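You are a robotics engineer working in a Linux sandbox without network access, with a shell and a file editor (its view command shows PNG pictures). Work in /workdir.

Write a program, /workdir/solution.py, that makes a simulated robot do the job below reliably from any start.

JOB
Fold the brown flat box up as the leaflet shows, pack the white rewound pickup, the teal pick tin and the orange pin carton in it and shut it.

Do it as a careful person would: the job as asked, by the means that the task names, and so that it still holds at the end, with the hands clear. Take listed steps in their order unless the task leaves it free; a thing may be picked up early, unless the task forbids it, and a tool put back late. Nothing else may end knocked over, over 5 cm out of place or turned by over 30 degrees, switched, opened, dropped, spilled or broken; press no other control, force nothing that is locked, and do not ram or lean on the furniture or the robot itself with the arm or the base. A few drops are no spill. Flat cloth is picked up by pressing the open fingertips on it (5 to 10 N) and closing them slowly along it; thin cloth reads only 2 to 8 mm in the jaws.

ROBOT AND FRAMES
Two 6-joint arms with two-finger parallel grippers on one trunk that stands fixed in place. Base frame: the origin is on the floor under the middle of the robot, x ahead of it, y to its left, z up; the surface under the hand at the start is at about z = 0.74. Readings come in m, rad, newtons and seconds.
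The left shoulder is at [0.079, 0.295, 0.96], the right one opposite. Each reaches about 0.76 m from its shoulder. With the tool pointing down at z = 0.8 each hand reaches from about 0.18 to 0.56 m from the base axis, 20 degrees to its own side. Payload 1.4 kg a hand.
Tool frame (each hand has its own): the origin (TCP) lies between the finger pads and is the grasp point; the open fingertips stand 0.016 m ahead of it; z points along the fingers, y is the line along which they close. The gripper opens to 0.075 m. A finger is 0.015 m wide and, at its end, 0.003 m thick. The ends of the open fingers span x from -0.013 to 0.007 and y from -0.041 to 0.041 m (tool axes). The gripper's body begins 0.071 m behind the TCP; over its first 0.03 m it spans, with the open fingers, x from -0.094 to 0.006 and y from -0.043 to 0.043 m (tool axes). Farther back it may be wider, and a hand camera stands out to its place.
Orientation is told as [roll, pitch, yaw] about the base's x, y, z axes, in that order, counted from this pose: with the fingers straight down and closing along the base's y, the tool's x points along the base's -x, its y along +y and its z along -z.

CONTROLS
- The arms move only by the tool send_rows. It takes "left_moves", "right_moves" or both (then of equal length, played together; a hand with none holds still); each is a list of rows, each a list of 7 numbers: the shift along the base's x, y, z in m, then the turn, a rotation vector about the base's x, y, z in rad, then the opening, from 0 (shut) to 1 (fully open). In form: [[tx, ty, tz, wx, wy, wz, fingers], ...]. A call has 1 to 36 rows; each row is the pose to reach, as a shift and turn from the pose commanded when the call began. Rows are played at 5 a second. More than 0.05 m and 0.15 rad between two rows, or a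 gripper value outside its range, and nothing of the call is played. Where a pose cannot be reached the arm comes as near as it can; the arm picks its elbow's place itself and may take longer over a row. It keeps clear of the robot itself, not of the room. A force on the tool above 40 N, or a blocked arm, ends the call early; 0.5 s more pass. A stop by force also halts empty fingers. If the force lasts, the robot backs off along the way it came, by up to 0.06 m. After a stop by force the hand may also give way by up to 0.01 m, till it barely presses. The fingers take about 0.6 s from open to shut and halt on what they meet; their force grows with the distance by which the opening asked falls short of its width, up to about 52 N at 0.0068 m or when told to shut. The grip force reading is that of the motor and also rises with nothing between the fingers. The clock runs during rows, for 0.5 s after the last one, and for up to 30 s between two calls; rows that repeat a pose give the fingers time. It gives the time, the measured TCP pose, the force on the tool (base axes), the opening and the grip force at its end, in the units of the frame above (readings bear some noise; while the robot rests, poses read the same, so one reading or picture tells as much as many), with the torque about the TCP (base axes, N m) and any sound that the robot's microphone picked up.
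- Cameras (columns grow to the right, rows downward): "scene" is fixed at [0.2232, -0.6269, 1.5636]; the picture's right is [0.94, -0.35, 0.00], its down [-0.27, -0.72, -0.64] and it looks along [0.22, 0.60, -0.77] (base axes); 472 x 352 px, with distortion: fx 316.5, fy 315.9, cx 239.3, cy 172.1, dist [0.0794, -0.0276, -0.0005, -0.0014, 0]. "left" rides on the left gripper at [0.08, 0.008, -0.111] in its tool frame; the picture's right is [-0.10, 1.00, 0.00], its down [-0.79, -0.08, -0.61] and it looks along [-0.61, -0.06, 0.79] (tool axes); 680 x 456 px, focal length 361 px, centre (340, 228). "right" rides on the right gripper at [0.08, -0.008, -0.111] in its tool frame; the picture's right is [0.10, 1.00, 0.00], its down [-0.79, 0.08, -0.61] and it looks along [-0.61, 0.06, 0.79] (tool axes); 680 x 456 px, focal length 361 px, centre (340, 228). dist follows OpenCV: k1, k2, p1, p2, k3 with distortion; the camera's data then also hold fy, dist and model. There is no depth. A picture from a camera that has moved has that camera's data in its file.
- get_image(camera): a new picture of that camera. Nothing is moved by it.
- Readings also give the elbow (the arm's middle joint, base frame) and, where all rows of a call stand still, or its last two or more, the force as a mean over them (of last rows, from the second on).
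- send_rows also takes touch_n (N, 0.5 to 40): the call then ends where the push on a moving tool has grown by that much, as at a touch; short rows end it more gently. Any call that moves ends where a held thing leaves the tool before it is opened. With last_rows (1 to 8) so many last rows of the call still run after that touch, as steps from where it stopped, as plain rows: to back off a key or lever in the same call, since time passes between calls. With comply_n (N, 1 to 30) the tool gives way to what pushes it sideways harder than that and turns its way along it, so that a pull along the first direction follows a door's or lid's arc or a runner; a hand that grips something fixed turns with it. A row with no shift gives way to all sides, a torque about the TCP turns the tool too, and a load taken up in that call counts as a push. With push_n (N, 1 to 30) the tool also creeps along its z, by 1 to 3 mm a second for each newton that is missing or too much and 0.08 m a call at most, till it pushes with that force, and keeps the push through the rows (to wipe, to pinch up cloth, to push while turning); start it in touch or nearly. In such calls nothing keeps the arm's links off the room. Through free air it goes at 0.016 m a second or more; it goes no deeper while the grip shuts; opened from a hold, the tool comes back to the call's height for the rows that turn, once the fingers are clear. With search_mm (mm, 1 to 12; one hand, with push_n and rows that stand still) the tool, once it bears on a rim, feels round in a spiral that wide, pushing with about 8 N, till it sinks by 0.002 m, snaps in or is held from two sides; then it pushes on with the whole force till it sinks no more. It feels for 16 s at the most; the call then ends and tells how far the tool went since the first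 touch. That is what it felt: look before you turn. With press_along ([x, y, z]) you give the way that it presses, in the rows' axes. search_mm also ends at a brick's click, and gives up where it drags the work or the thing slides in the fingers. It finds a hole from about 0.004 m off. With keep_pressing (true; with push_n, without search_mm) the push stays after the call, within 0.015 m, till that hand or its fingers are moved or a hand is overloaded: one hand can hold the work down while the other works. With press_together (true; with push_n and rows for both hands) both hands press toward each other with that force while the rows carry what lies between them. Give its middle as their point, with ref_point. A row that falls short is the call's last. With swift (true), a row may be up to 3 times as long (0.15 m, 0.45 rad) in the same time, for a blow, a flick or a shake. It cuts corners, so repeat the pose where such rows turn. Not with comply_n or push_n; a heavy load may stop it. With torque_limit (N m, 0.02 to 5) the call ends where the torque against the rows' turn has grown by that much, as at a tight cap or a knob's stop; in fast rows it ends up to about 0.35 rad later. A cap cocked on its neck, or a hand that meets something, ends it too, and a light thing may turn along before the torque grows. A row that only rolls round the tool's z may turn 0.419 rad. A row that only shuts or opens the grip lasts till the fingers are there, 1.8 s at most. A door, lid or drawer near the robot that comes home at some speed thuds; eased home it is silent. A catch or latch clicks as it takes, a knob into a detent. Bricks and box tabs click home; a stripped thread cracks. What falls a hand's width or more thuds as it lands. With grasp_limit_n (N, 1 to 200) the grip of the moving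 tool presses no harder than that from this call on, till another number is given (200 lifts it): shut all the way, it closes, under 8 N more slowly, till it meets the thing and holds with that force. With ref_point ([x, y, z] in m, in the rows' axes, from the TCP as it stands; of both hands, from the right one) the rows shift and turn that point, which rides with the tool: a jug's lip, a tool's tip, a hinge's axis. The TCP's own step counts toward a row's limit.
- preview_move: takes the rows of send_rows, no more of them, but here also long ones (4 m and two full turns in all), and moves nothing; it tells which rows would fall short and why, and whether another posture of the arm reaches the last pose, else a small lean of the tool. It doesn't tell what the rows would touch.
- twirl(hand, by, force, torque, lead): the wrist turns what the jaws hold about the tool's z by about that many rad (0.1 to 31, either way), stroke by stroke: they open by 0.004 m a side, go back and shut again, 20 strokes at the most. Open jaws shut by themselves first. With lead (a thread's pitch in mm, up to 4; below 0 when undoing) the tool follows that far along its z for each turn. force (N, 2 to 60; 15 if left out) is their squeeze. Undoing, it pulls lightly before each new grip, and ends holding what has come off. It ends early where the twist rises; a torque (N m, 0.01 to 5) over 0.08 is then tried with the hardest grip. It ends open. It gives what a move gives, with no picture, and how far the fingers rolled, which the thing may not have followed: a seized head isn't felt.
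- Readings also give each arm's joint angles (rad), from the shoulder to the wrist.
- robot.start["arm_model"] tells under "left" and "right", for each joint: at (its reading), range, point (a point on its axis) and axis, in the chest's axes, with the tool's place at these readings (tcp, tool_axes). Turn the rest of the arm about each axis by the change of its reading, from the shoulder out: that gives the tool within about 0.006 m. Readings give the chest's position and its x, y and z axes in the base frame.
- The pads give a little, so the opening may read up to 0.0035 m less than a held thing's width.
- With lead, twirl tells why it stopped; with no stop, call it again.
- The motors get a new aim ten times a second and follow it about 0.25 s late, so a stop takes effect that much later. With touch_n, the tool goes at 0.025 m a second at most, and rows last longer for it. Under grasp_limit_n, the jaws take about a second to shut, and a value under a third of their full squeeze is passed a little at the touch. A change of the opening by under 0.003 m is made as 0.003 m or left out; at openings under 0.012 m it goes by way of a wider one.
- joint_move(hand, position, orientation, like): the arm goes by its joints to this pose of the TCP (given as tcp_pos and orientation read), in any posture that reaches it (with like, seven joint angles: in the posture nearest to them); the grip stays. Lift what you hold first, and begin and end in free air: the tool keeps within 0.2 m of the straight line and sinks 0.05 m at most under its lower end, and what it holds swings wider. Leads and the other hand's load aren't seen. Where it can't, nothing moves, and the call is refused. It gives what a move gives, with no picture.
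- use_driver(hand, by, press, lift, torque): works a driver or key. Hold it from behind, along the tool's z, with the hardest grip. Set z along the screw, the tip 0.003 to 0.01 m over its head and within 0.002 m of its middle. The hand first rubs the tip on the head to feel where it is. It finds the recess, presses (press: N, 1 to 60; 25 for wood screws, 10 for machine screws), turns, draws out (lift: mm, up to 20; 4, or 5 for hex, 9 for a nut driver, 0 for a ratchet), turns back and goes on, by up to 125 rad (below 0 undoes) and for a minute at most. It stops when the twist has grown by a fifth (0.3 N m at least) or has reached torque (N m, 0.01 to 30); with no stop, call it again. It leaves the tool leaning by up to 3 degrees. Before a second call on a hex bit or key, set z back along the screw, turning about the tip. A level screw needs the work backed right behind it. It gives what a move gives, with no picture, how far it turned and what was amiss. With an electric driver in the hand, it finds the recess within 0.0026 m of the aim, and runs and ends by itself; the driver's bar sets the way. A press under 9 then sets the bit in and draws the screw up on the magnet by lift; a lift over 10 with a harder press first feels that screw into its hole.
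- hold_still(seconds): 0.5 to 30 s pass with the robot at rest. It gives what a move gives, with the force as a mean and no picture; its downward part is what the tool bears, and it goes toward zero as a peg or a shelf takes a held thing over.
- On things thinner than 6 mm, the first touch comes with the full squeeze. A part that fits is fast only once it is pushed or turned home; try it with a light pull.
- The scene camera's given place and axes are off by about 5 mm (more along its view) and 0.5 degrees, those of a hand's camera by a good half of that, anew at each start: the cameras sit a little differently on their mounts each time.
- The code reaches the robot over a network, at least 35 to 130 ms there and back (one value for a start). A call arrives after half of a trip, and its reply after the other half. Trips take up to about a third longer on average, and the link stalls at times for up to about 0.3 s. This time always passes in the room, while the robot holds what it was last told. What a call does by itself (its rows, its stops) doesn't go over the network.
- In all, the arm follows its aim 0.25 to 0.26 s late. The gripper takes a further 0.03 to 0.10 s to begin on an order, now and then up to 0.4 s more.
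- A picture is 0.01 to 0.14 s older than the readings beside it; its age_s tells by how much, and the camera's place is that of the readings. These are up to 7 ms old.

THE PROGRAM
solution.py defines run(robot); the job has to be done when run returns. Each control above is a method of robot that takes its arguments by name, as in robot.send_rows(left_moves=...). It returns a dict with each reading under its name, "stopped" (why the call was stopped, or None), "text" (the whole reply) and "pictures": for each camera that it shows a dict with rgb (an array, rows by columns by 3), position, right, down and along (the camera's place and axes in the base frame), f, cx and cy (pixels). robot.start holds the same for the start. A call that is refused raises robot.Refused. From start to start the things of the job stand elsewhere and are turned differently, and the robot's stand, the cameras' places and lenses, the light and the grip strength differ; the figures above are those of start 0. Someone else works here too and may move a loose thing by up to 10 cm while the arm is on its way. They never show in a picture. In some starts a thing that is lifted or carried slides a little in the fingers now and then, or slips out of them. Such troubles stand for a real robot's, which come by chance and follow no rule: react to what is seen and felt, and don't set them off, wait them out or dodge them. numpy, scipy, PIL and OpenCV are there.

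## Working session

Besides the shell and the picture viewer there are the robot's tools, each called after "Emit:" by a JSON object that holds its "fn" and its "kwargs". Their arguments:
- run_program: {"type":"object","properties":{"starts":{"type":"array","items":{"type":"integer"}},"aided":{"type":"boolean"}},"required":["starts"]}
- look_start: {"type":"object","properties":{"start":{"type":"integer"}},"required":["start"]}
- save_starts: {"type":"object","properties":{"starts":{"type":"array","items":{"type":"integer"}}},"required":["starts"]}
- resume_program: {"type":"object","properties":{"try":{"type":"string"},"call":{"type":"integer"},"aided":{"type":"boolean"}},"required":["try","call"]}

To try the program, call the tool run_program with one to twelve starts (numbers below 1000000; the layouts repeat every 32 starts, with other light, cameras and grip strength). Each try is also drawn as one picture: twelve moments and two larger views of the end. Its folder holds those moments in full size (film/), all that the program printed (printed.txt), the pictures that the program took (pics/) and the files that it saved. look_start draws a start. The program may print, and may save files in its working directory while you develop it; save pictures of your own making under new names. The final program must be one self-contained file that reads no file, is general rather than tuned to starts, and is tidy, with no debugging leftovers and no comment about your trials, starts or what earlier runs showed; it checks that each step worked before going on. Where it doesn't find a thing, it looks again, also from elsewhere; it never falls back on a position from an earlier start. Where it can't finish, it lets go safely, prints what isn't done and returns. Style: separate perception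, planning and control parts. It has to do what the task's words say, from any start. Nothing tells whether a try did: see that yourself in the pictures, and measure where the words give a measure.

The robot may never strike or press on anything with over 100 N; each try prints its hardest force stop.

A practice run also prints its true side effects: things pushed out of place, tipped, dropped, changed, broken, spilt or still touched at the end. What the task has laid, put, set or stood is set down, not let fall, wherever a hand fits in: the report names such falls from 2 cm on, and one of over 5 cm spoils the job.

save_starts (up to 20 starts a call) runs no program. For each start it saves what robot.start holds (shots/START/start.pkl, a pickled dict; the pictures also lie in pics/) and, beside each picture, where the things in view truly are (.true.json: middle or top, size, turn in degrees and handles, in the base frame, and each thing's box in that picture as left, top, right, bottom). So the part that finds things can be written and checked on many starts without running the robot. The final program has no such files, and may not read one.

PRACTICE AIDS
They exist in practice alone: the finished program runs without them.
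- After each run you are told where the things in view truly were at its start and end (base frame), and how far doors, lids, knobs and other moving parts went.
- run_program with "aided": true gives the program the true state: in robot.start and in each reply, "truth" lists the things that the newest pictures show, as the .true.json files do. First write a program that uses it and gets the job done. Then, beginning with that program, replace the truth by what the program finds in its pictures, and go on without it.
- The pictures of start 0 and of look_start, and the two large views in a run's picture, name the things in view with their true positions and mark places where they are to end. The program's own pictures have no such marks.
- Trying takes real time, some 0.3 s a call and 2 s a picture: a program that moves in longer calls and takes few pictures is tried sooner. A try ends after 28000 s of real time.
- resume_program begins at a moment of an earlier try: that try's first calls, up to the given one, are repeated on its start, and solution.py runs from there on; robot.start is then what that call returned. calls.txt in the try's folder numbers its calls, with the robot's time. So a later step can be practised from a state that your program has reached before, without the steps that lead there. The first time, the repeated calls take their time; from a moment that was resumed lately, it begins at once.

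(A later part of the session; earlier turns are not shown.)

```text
truly, parts that move: brown flat box left front ear turns from 90 (shut) to 0 (open) degrees: -0 at the start, -76.1 to 147 on the way, 89.5 at the end; brown flat box inner wall turns from 90 (shut) to 0 (open) degrees: -0 at the start, -0 to 110.8 on the way, 86.1 at the end; brown flat box wall top turns from 90 (shut) to 0 (open) degrees: -0 at the start, -0 to 98.4 on the way, 93 at the end; brown flat box front wall turns from 90 (shut) to 0 (open) degrees: -0 at the start, -1.7 to 90.6 on the way, 89.3 at the end; brown flat box left side turns from 90 (shut) to 0 (open) degrees: 0 at the start, 0 to 160 on the way, 89.8 at the end; brown flat box right front ear turns from 90 (shut) to 0 (open) degrees: -0 at the start, -75.1 to 147.1 on the way, 89.5 at the end; brown flat box right side turns from 90 (shut) to 0 (open) degrees: 0 at the start, 0 to 159.7 on the way, 89.7 at the end; brown flat box left back ear turns from 90 (shut) to 0 (open) degrees: 0 at the start, -76 to 145.7 on the way, 89.3 at the end
DONE

start 40: the program ran to its end; ended at 464 s after 178 calls; force stops 0; side effects: none; picture: runs/084_start40/film.png
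truly, at the start (base frame, m): brown flat box middle [0.242, 0.138, 0.741], turned -123.0 degrees; white rewound pickup middle [0.391, 0.322, 0.749], turned 132.0 degrees; brown flat box inside top [0.244, 0.137, 0.743], turned -123.0 degrees; teal pick tin middle [0.336, -0.116, 0.748], turned -55.0 degrees; orange pin carton middle [0.235, -0.107, 0.748], turned 142.0 degrees; brown flat box right lid wing middle [0.312, -0.036, 0.741], turned to 0.0 degrees (shut 90.0, open 0.0); brown flat box right back ear middle [0.243, -0.003, 0.741], turned to 0.0 degrees (shut 90.0, open 0.0); brown flat box right side middle [0.178, 0.039, 0.741], turned to 0.0 degrees (shut 90.0, open 0.0); brown flat box lid middle [0.369, 0.056, 0.741], turned to -0.0 degrees (shut 90.0, open 0.0); brown flat box back wall middle [0.308, 0.096, 0.741], turned to -0.0 degrees (shut 90.0, open 0.0); brown flat box left side middle [0.307, 0.237, 0.741], turned to 0.0 degrees (shut 90.0, open 0.0); brown flat box left front ear middle [0.239, 0.281, 0.741], turned to -0.0 degrees (shut 90.0, open 0.0); brown flat box lid flap middle [0.426, 0.018, 0.741], turned to 0.0 degrees (shut 90.0, open 0.0); small valve middle [0.258, -0.229, 0.778], turned -90.0 degrees; brown flat box left back ear middle [0.372, 0.195, 0.741], turned to 0.0 degrees (shut 90.0, open 0.0); small valve middle [0.32, -0.229, 0.778], turned -90.0 degrees
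truly, at the end (base frame, m): brown flat box middle [0.303, 0.039, 0.742], turned -100.0 degrees; white rewound pickup middle [0.391, 0.322, 0.749], turned 132.0 degrees; brown flat box inside top [0.304, 0.039, 0.743], turned -100.0 degrees; teal pick tin middle [0.336, -0.116, 0.748], turned -55.0 degrees; orange pin carton middle [0.235, -0.107, 0.748], turned 142.0 degrees; small valve middle [0.258, -0.229, 0.778], turned -90.0 degrees; small valve middle [0.32, -0.229, 0.778], turned -90.0 degrees; rectifier valve middle [0.258, -0.281, 0.794], turned -55.0 degrees; brown flat box left side middle [0.319, 0.133, 0.764], turned to 91.9 degrees (shut 90.0, open 0.0); brown flat box left front ear middle [0.24, 0.14, 0.764], turned to 13.9 degrees (shut 90.0, open 0.0); power valve middle [0.32, -0.281, 0.788], turned -70.0 degrees; brown flat box right front ear middle [0.21, -0.06, 0.764], turned to -38.0 degrees (shut 90.0, open 0.0); brown flat box right side middle [0.286, -0.056, 0.764], turned to 90.4 degrees (shut 90.0, open 0.0); brown flat box left back ear middle [0.392, 0.137, 0.763], turned to -40.3 degrees (shut 90.0, open 0.0); valve block middle [0.32, -0.255, 0.749], turned -90.0 degrees; small valve middle [0.382, -0.229, 0.778], turned -90.0 degrees
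truly, parts that move: brown flat box right lid wing turns from 90 (shut) to 0 (open) degrees: 0 at the start, 0 to 0.5 on the way, 0.5 at the end; brown flat box right back ear turns from 90 (shut) to 0 (open) degrees: 0 at the start, -70 to 0.3 on the way, -37.2 at the end; brown flat box right side turns from 90 (shut) to 0 (open) degrees: 0 at the start, 0 to 158.9 on the way, 90.4 at the end; brown flat box lid turns from 90 (shut) to 0 (open) degrees: -0 at the start, -0 to 1.8 on the way, 0.1 at the end; brown flat box back wall turns from 90 (shut) to 0 (open) degrees: -0 at the start, -0.1 to 2.3 on the way, 0.3 at the end; brown flat box left side turns from 90 (shut) to 0 (open) degrees: 0 at the start, 0 to 159.8 on the way, 91.9 at the end; brown flat box left front ear turns from 90 (shut) to 0 (open) degrees: -0 at the start, -75.4 to 47.4 on the way, 13.9 at the end; brown flat box lid flap turns from 90 (shut) to 0 (open) degrees: 0 at the start, 0 to 0.4 on the way, 0.4 at the end
GIVEUP the step 'ears' fails

start 51: the program ran to its end; ended at 1252 s after 422 calls; force stops 0; side effects: none; picture: runs/084_start51/film.png
truly, at the start (base frame, m): brown flat box middle [0.434, 0.029, 0.741], turned -86.0 degrees; white rewound pickup middle [0.322, 0.26, 0.749], turned 179.0 degrees; brown flat box inside top [0.436, 0.029, 0.743], turned -86.0 degrees; teal pick tin middle [0.456, -0.211, 0.748], turned 92.0 degrees; orange pin carton middle [0.561, -0.158, 0.748], turned 1.0 degrees; brown flat box left front ear middle [0.346, 0.141, 0.741], turned to -0.0 degrees (shut 90.0, open 0.0); brown flat box left side middle [0.426, 0.147, 0.741], turned to 0.0 degrees (shut 90.0, open 0.0); black amplifier knob middle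 [0.35, -0.48, 0.749], turned -105.0 degrees; black amplifier knob middle [0.35, -0.42, 0.749], turned -130.0 degrees; brown flat box left back ear middle [0.504, 0.152, 0.741], turned to 0.0 degrees (shut 90.0, open 0.0); brown flat box front wall middle [0.356, 0.023, 0.741], turned to -0.0 degrees (shut 90.0, open 0.0); brown flat box wall top middle [0.331, 0.022, 0.741], turned to -0.0 degrees (shut 90.0, open 0.0); brown flat box inner wall middle [0.307, 0.02, 0.741], turned to -0.0 degrees (shut 90.0, open 0.0); rectifier valve middle [0.408, -0.331, 0.794], turned -55.0 degrees; brown flat box back wall middle [0.512, 0.034, 0.741], turned to -0.0 degrees (shut 90.0, open 0.0); brown flat box left lid wing middle [0.58, 0.146, 0.741], turned to 0.0 degrees (shut 90.0, open 0.0)
truly, at the end (base frame, m): brown flat box middle [0.392, 0.018, 0.741], turned -95.0 degrees; white rewound pickup middle [0.399, 0.079, 0.752], turned 179.0 degrees; brown flat box inside top [0.394, 0.018, 0.743], turned -95.0 degrees; teal pick tin middle [0.382, -0.033, 0.751], turned -116.0 degrees; orange pin carton middle [0.397, 0.027, 0.751], turned -6.0 degrees; brown flat box right side middle [0.383, -0.078, 0.763], turned to 89.1 degrees (shut 90.0, open 0.0); brown flat box left lid wing middle [0.52, 0.096, 0.811], turned to 98.8 degrees (shut 90.0, open 0.0); small valve middle [0.408, -0.279, 0.778], turned -90.0 degrees; brown flat box right front ear middle [0.332, -0.046, 0.763], turned to 89.5 degrees (shut 90.0, open 0.0); brown flat box left side middle [0.401, 0.115, 0.763], turned to 89.1 degrees (shut 90.0, open 0.0); brown flat box left back ear middle [0.454, 0.085, 0.763], turned to 84.0 degrees (shut 90.0, open 0.0); brown flat box lid flap middle [0.55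, 0.003, 0.853], turned to 62.8 degrees (shut 90.0, open 0.0); brown flat box right back ear middle [0.442, -0.059, 0.763], turned to 82.2 degrees (shut 90.0, open 0.0); small valve middle [0.47, -0.279, 0.778], turned -90.0 degrees; brown flat box right lid wing middle [0.503, -0.083, 0.811], turned to 97.5 degrees (shut 90.0, open 0.0); rectifier valve middle [0.408, -0.331, 0.794], turned -55.0 degrees
truly, parts that move: brown flat box left front ear turns from 90 (shut) to 0 (open) degrees: -0 at the start, -75 to 148.9 on the way, 89.5 at the end; brown flat box left side turns from 90 (shut) to 0 (open) degrees: 0 at the start, 0 to 159.6 on the way, 89.1 at the end; brown flat box left back ear turns from 90 (shut) to 0 (open) degrees: 0 at the start, -74.9 to 147 on the way, 84 at the end; brown flat box front wall turns from 90 (shut) to 0 (open) degrees: -0 at the start, -1.1 to 90.7 on the way, 89.3 at the end; brown flat box wall top turns from 90 (shut) to 0 (open) degrees: -0 at the start, -0 to 98.3 on the way, 87.4 at the end; brown flat box inner wall turns from 90 (shut) to 0 (open) degrees: -0 at the start, -0 to 110.6 on the way, 91.7 at the end; brown flat box back wall turns from 90 (shut) to 0 (open) degrees: -0 at the start, -9.3 to 90.6 on the way, 25.6 at the end; brown flat box left lid wing turns from 90 (shut) to 0 (open) degrees: 0 at the start, 0 to 172 on the way, 98.8 at the end
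GIVEUP the step 'back' fails

start 53: the program ran to its end; ended at 832 s after 309 calls; force stops 0; side effects: none; picture: runs/084_start53/film.png
truly, at the start (base frame, m): brown flat box middle [0.474, 0.059, 0.741], turned -99.0 degrees; white rewound pickup middle [0.458, 0.231, 0.749], turned 15.0 degrees; brown flat box inside top [0.476, 0.059, 0.743], turned -99.0 degrees; teal pick tin middle [0.617, -0.219, 0.748], turned -174.0 degrees; orange pin carton middle [0.56, -0.153, 0.748], turned -168.0 degrees; brown flat box inner wall middle [0.348, 0.08, 0.741], turned to -0.0 degrees (shut 90.0, open 0.0); black amplifier knob middle [0.4, -0.53, 0.749], turned -105.0 degrees; brown flat box wall top middle [0.372, 0.076, 0.741], turned to -0.0 degrees (shut 90.0, open 0.0); black amplifier knob middle [0.4, -0.47, 0.749], turned -130.0 degrees; brown flat box front wall middle [0.397, 0.072, 0.741], turned to -0.0 degrees (shut 90.0, open 0.0); brown flat box left front ear middle [0.414, 0.189, 0.741], turned to -0.0 degrees (shut 90.0, open 0.0); rectifier valve middle [0.458, -0.381, 0.794], turned -55.0 degrees; brown flat box right front ear middle [0.376, -0.044, 0.741], turned to -0.0 degrees (shut 90.0, open 0.0); brown flat box left side middle [0.493, 0.176, 0.741], turned to 0.0 degrees (shut 90.0, open 0.0); small valve middle [0.458, -0.329, 0.778], turned -90.0 degrees; valve amplifier middle [0.55, -0.59, 0.796], turned -90.0 degrees
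truly, at the end (base frame, m): rectifier valve middle [0.458, -0.381, 0.794], turned -55.0 degrees; white power lead middle [0.366, 0.4, 0.742]; small valve middle [0.458, -0.329, 0.778], turned -90.0 degrees; brown flat box left side middle [0.394, 0.145, 0.763], turned to 89.6 degrees (shut 90.0, open 0.0); brown flat box left lid wing middle [0.399, 0.138, 0.768], turned to 98.8 degrees (shut 90.0, open 0.0); black amplifier knob middle [0.4, -0.47, 0.749], turned -130.0 degrees; small valve middle [0.52, -0.329, 0.778], turned -90.0 degrees; white power plug middle [0.477, 0.376, 0.745], turned 90.0 degrees; power valve middle [0.52, -0.381, 0.788], turned -70.0 degrees; yellow patch lead middle [0.356, 0.51, 0.743]; white power plug middle [0.477, 0.424, 0.745], turned 90.0 degrees; valve block middle [0.52, -0.355, 0.749], turned -90.0 degrees; black amplifier knob middle [0.4, -0.53, 0.749], turned -105.0 degrees; brown flat box wall top middle [0.339, 0.049, 0.785], turned to 89.8 degrees (shut 90.0, open 0.0); yellow patch plug middle [0.467, 0.486, 0.747], turned 90.0 degrees; brown flat box front wall middle [0.336, 0.049, 0.763], turned to 89.3 degrees (shut 90.0, open 0.0)
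truly, parts that move: brown flat box inner wall turns from 90 (shut) to 0 (open) degrees: -0 at the start, -2.8 to 109.2 on the way, 89.3 at the end; brown flat box wall top turns from 90 (shut) to 0 (open) degrees: -0 at the start, -3 to 98.2 on the way, 89.8 at the end; brown flat box front wall turns from 90 (shut) to 0 (open) degrees: -0 at the start, -0.6 to 90.6 on the way, 89.3 at the end; brown flat box left front ear turns from 90 (shut) to 0 (open) degrees: -0 at the start, -73.6 to 147.8 on the way, 89.5 at the end; brown flat box right front ear turns from 90 (shut) to 0 (open) degrees: -0 at the start, -73.8 to 147.1 on the way, 89.5 at the end; brown flat box left side turns from 90 (shut) to 0 (open) degrees: 0 at the start, 0 to 159.2 on the way, 89.6 at the end; brown flat box back wall turns from 90 (shut) to 0 (open) degrees: -0 at the start, -0.6 to 90.6 on the way, 87.2 at the end; brown flat box right side turns from 90 (shut) to 0 (open) degrees: 0 at the start, 0 to 159.3 on the way, 89.6 at the end
DONE

start 54: the program ran to its end; ended at 734 s after 272 calls; force stops 0; side effects: none; picture: runs/084_start54/film.png
truly, at the start (base frame, m): brown flat box middle [0.447, -0.056, 0.741], turned -118.0 degrees; white rewound pickup middle [0.577, 0.131, 0.749], turned -62.0 degrees; brown flat box inside top [0.448, -0.057, 0.743], turned -118.0 degrees; teal pick tin middle [0.564, -0.301, 0.748], turned 71.0 degrees; orange pin carton middle [0.468, -0.319, 0.748], turned -150.0 degrees; brown flat box inner wall middle [0.334, 0.003, 0.741], turned to -0.0 degrees (shut 90.0, open 0.0); brown flat box wall top middle [0.355, -0.008, 0.741], turned to -0.0 degrees (shut 90.0, open 0.0); brown flat box front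 wall middle [0.377, -0.02, 0.741], turned to -0.0 degrees (shut 90.0, open 0.0); brown flat box right side middle [0.392, -0.161, 0.741], turned to 0.0 degrees (shut 90.0, open 0.0); brown flat box right front ear middle [0.321, -0.123, 0.741], turned to -0.0 degrees (shut 90.0, open 0.0); brown flat box right back ear middle [0.461, -0.196, 0.741], turned to 0.0 degrees (shut 90.0, open 0.0); brown flat box left front ear middle [0.43, 0.086, 0.741], turned to -0.0 degrees (shut 90.0, open 0.0); small valve middle [0.458, -0.429, 0.778], turned -90.0 degrees; rectifier valve middle [0.458, -0.481, 0.794], turned -55.0 degrees; brown flat box right lid wing middle [0.533, -0.222, 0.741], turned to 0.0 degrees (shut 90.0, open 0.0); small valve middle [0.52, -0.429, 0.778], turned -90.0 degrees
truly, at the end (base frame, m): brown flat box middle [0.409, -0.036, 0.741], turned -102.0 degrees; white rewound pickup middle [0.429, 0.022, 0.752], turned -12.0 degrees; brown flat box inside top [0.41, -0.037, 0.743], turned -102.0 degrees; teal pick tin middle [0.403, -0.081, 0.751], turned 64.0 degrees; orange pin carton middle [0.414, -0.025, 0.751], turned 169.0 degrees; white power lead middle [0.366, 0.3, 0.742]; small valve middle [0.458, -0.429, 0.778], turned -90.0 degrees; rectifier valve middle [0.458, -0.481, 0.794], turned -55.0 degrees; brown flat box right side middle [0.389, -0.131, 0.763], turned to 89.9 degrees (shut 90.0, open 0.0); white power plug middle [0.477, 0.324, 0.745], turned 90.0 degrees; brown flat box right lid wing middle [0.396, -0.125, 0.767], turned to 98.8 degrees (shut 90.0, open 0.0); white power plug middle [0.477, 0.276, 0.745], turned 90.0 degrees; small valve middle [0.52, -0.429, 0.778], turned -90.0 degrees; brown flat box right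 back ear middle [0.446, -0.118, 0.763], turned to 89.4 degrees (shut 90.0, open 0.0); power valve middle [0.52, -0.481, 0.788], turned -70.0 degrees; valve block middle [0.52, -0.455, 0.749], turned -90.0 degrees
truly, parts that move: brown flat box inner wall turns from 90 (shut) to 0 (open) degrees: -0 at the start, -0 to 110.1 on the way, 93.7 at the end; brown flat box wall top turns from 90 (shut) to 0 (open) degrees: -0 at the start, -0 to 98.4 on the way, 85.3 at the end; brown flat box front wall turns from 90 (shut) to 0 (open) degrees: -0 at the start, -0.8 to 90.6 on the way, 89.3 at the end; brown flat box right side turns from 90 (shut) to 0 (open) degrees: 0 at the start, 0 to 158.7 on the way, 89.9 at the end; brown flat box right front ear turns from 90 (shut) to 0 (open) degrees: -0 at the start, -71.9 to 146.3 on the way, 89.5 at the end; brown flat box right back ear turns from 90 (shut) to 0 (open) degrees: 0 at the start, -71.8 to 148.4 on the way, 89.4 at the end; brown flat box left front ear turns from 90 (shut) to 0 (open) degrees: -0 at the start, -75.1 to 146.9 on the way, 89.5 at the end; brown flat box right lid wing turns from 90 (shut) to 0 (open) degrees: 0 at the start, 0 to 172 on the way, 98.8 at the end
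DONE

start 57: the program ran to its end; ended at 719 s after 275 calls; force stops 0; side effects: none; picture: runs/084_start57/film.png
truly, at the start (base frame, m): brown flat box middle [0.45, 0.012, 0.741], turned -71.0 degrees; white rewound pickup middle [0.481, 0.235, 0.749], turned 69.0 degrees; brown flat box inside top [0.452, 0.013, 0.743], turned -71.0 degrees; teal pick tin middle [0.581, -0.136, 0.748], turned 1.0 degrees; orange pin carton middle [0.413, -0.214, 0.748], turned 129.0 degrees; brown flat box inner wall middle [0.329, -0.029, 0.741], turned to -0.0 degrees (shut 90.0, open 0.0); brown flat box left front ear middle [0.336, 0.098, 0.741], turned to -0.0 degrees (shut 90.0, open 0.0); brown flat box wall top middle [0.352, -0.021, 0.741], turned to -0.0 degrees (shut 90.0, open 0.0); brown flat box front wall middle [0.376, -0.013, 0.741], turned to -0.0 degrees (shut 90.0, open 0.0); brown flat box right front ear middle [0.412, -0.126, 0.741], turned to -0.0 degrees (shut 90.0, open 0.0); brown flat box left side middle [0.412, 0.124, 0.741], turned to 0.0 degrees (shut 90.0, open 0.0); small valve middle [0.408, -0.329, 0.778], turned -90.0 degrees; brown flat box right side middle [0.488, -0.1, 0.741], turned to 0.0 degrees (shut 90.0, open 0.0); brown flat box left back ear middle [0.485, 0.149, 0.741], turned to 0.0 degrees (shut 90.0, open 0.0); rectifier valve middle [0.408, -0.381, 0.794], turned -55.0 degrees; small valve middle [0.47, -0.329, 0.778], turned -90.0 degrees
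truly, at the end (base frame, m): brown flat box inside top [0.409, 0.022, 0.743], turned -81.0 degrees; rectifier valve middle [0.408, -0.381, 0.794], turned -55.0 degrees; small valve middle [0.408, -0.329, 0.778], turned -90.0 degrees; white power lead middle [0.316, 0.4, 0.742]; small valve middle [0.47, -0.329, 0.778], turned -90.0 degrees; power valve middle [0.47, -0.381, 0.788], turned -70.0 degrees; white power plug middle [0.427, 0.376, 0.745], turned 90.0 degrees; valve block middle [0.47, -0.355, 0.749], turned -90.0 degrees; black amplifier knob middle [0.35, -0.47, 0.749], turned -130.0 degrees; white power plug middle [0.427, 0.424, 0.745], turned 90.0 degrees; small valve middle [0.532, -0.329, 0.778], turned -90.0 degrees; power valve middle [0.532, -0.381, 0.788], turned -120.0 degrees; yellow patch lead middle [0.306, 0.51, 0.743]; yellow patch plug middle [0.417, 0.486, 0.747], turned 90.0 degrees; brown flat box left side middle [0.392, 0.117, 0.763], turned to 89.7 degrees (shut 90.0, open 0.0); brown flat box left lid wing middle [0.398, 0.111, 0.767], turned to 98.8 degrees (shut 90.0, open 0.0)
truly, parts that move: brown flat box inner wall turns from 90 (shut) to 0 (open) degrees: -0 at the start, -0 to 110.8 on the way, 92.3 at the end; brown flat box left front ear turns from 90 (shut) to 0 (open) degrees: -0 at the start, -76.1 to 147.4 on the way, 89.5 at the end; brown flat box wall top turns from 90 (shut) to 0 (open) degrees: -0 at the start, -0 to 98.5 on the way, 86.8 at the end; brown flat box front wall turns from 90 (shut) to 0 (open) degrees: -0 at the start, -1.6 to 90.6 on the way, 89.3 at the end; brown flat box right front ear turns from 90 (shut) to 0 (open) degrees: -0 at the start, -74.6 to 146.5 on the way, 89.6 at the end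; brown flat box left side turns from 90 (shut) to 0 (open) degrees: 0 at the start, 0 to 160 on the way, 89.7 at the end; brown flat box right side turns from 90 (shut) to 0 (open) degrees: 0 at the start, 0 to 159.5 on the way, 91.8 at the end; brown flat box left back ear turns from 90 (shut) to 0 (open) degrees: 0 at the start, -76 to 146.3 on the way, 89.3 at the end
DONE

start 58: the program ran to its end; ended at 773 s after 277 calls; force stops 0; side effects: none; picture: runs/084_start58/film.png
truly, at the start (base frame, m): brown flat box middle [0.418, 0.061, 0.741], turned -105.0 degrees; white rewound pickup middle [0.564, 0.345, 0.749], turned 12.0 degrees; brown flat box inside top [0.42, 0.061, 0.743], turned -105.0 degrees; teal pick tin middle [0.332, -0.105, 0.748], turned -26.0 degrees; orange pin carton middle [0.461, -0.146, 0.748], turned 90.0 degrees; brown flat box left front ear middle [0.371, 0.196, 0.741], turned to -0.0 degrees (shut 90.0, open 0.0); brown flat box front wall middle [0.343, 0.082, 0.741], turned to -0.0 degrees (shut 90.0, open 0.0); brown flat box wall top middle [0.319, 0.088, 0.741], turned to -0.0 degrees (shut 90.0, open 0.0); brown flat box inner wall middle [0.295, 0.094, 0.741], turned to -0.0 degrees (shut 90.0, open 0.0); brown flat box left side middle [0.449, 0.176, 0.741], turned to 0.0 degrees (shut 90.0, open 0.0); brown flat box left back ear middle [0.524, 0.155, 0.741], turned to 0.0 degrees (shut 90.0, open 0.0); brown flat box back wall middle [0.494, 0.041, 0.741], turned to -0.0 degrees (shut 90.0, open 0.0); brown flat box right front ear middle [0.31, -0.032, 0.741], turned to -0.0 degrees (shut 90.0, open 0.0); brown flat box right side middle [0.388, -0.053, 0.741], turned to 0.0 degrees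 (shut 90.0, open 0.0); small valve middle [0.408, -0.229, 0.778], turned -90.0 degrees; brown flat box left lid wing middle [0.595, 0.125, 0.741], turned to 0.0 degrees (shut 90.0, open 0.0)
truly, at the end (base frame, m): brown flat box inside top [0.39, 0.07, 0.743], turned -91.0 degrees; rectifier valve middle [0.408, -0.281, 0.794], turned -55.0 degrees; black amplifier knob middle [0.35, -0.37, 0.749], turned -130.0 degrees; small valve middle [0.408, -0.229, 0.778], turned -90.0 degrees; black amplifier knob middle [0.35, -0.43, 0.749], turned -105.0 degrees; power valve middle [0.47, -0.281, 0.788], turned -70.0 degrees; brown flat box left side middle [0.39, 0.166, 0.763], turned to 89.9 degrees (shut 90.0, open 0.0); small valve middle [0.47, -0.229, 0.778], turned -90.0 degrees; brown flat box left lid wing middle [0.396, 0.159, 0.766], turned to 99.0 degrees (shut 90.0, open 0.0); valve block middle [0.47, -0.255, 0.749], turned -90.0 degrees; power valve middle [0.532, -0.281, 0.788], turned -120.0 degrees; brown flat box wall top middle [0.335, 0.071, 0.785], turned to 86.5 degrees (shut 90.0, open 0.0); small valve middle [0.532, -0.229, 0.778], turned -90.0 degrees; brown flat box front wall middle [0.331, 0.071, 0.763], turned to 89.3 degrees (shut 90.0, open 0.0); brown flat box inner wall middle [0.338, 0.071, 0.764], turned to 92.5 degrees (shut 90.0, open 0.0); brown flat box lid flap middle [0.343, 0.071, 0.761], turned to 83.3 degrees (shut 90.0, open 0.0)
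truly, parts that move: brown flat box left front ear turns from 90 (shut) to 0 (open) degrees: -0 at the start, -76.1 to 148.9 on the way, 89.5 at the end; brown flat box front wall turns from 90 (shut) to 0 (open) degrees: -0 at the start, -0.3 to 90.6 on the way, 89.3 at the end; brown flat box wall top turns from 90 (shut) to 0 (open) degrees: -0 at the start, -0 to 98.5 on the way, 86.5 at the end; brown flat box inner wall turns from 90 (shut) to 0 (open) degrees: -0 at the start, -0 to 109.8 on the way, 92.5 at the end; brown flat box left side turns from 90 (shut) to 0 (open) degrees: 0 at the start, 0 to 160 on the way, 89.9 at the end; brown flat box left back ear turns from 90 (shut) to 0 (open) degrees: 0 at the start, -76.1 to 148.6 on the way, 89.4 at the end; brown flat box back wall turns from 90 (shut) to 0 (open) degrees: -0 at the start, -0.3 to 90.6 on the way, 87.4 at the end; brown flat box right front ear turns from 90 (shut) to 0 (open) degrees: -0 at the start, -76.7 to 148.1 on the way, 89.5 at the end
DONE
```

```bash
cd /workdir; ls; wc -l dev/*.py; cat tmp/short.sh tmp/sh2.sh
```

```text
dev
dev_bak1
dev_bak2
dev_bak3
dev_bak4
dev_bak5
pics
runs
shots
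solution.py
start0
tmp
    29 dev/ba.py
    65 dev/base.py
    13 dev/build.py
    22 dev/cal1.py
    27 dev/clear.py
    14 dev/col.py
    57 dev/fake.py
    66 dev/flat.py
    17 dev/g1.py
    87 dev/h.py
    13 dev/k1.py
     6 dev/lg.py
    21 dev/m0.py
     9 dev/m1.py
    15 dev/m2.py
    11 dev/mont.py
   283 dev/p0_geo.py
   448 dev/p1_vis.py
   312 dev/p2_ctl.py
   681 dev/p3_job.py
   704 dev/p4_run.py
    16 dev/plot.py
    16 dev/r1.py
    16 dev/rd.py
    29 dev/stiff.py
    12 dev/synth.py
    12 dev/t_8.py
    15 dev/t_find.py
    36 dev/t_items.py
    18 dev/t_k.py
    34 dev/t_keys.py
    11 dev/t_near.py
     9 dev/t_read.py
    18 dev/t_survey.py
    12 dev/t_turn.py
    19 dev/top.py
     9 dev/trace.py
     8 dev/zoom.py
  3190 total
#!/bin/bash
# usage: short.sh run pattern
f=/workdir/runs/$1/log.txt; [ -f $f ] || f=/workdir/runs/$1/printed.txt
sed -E 's/ (LS|RS)=(89|9[0-3]) / /g; s/ (LS|RS)=(89|9[0-3]) / /g; s/ (lfe|rfe|lbe|rbe)=(8[0-9]|90)\b//g; s/ box\[[^]]*\] -?[0-9]+ t0//' $f | grep -E "${2:-.}" | cut -c1-${3:-170}
#!/bin/bash
# usage: sh2.sh run from-pattern nlines width
sed -n "/$2/,\$p" /workdir/runs/$1/log.txt | head -${3:-30} | sed -E 's/ (LS|RS)=(89|9[0-3]) / /g; s/ (LS|RS)=(89|9[0-3]) / /g; s/ (lfe|rfe|lbe|rbe)=(8[0-9]|90|-4[0-9]|-3[89])\b//g; s/ FW=(89|90)//; s/ box\[[^]]*\] -?[0-9]+ t0//; s/, /,/g; s/tip//g' | cut -c1-${4:-150}
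```

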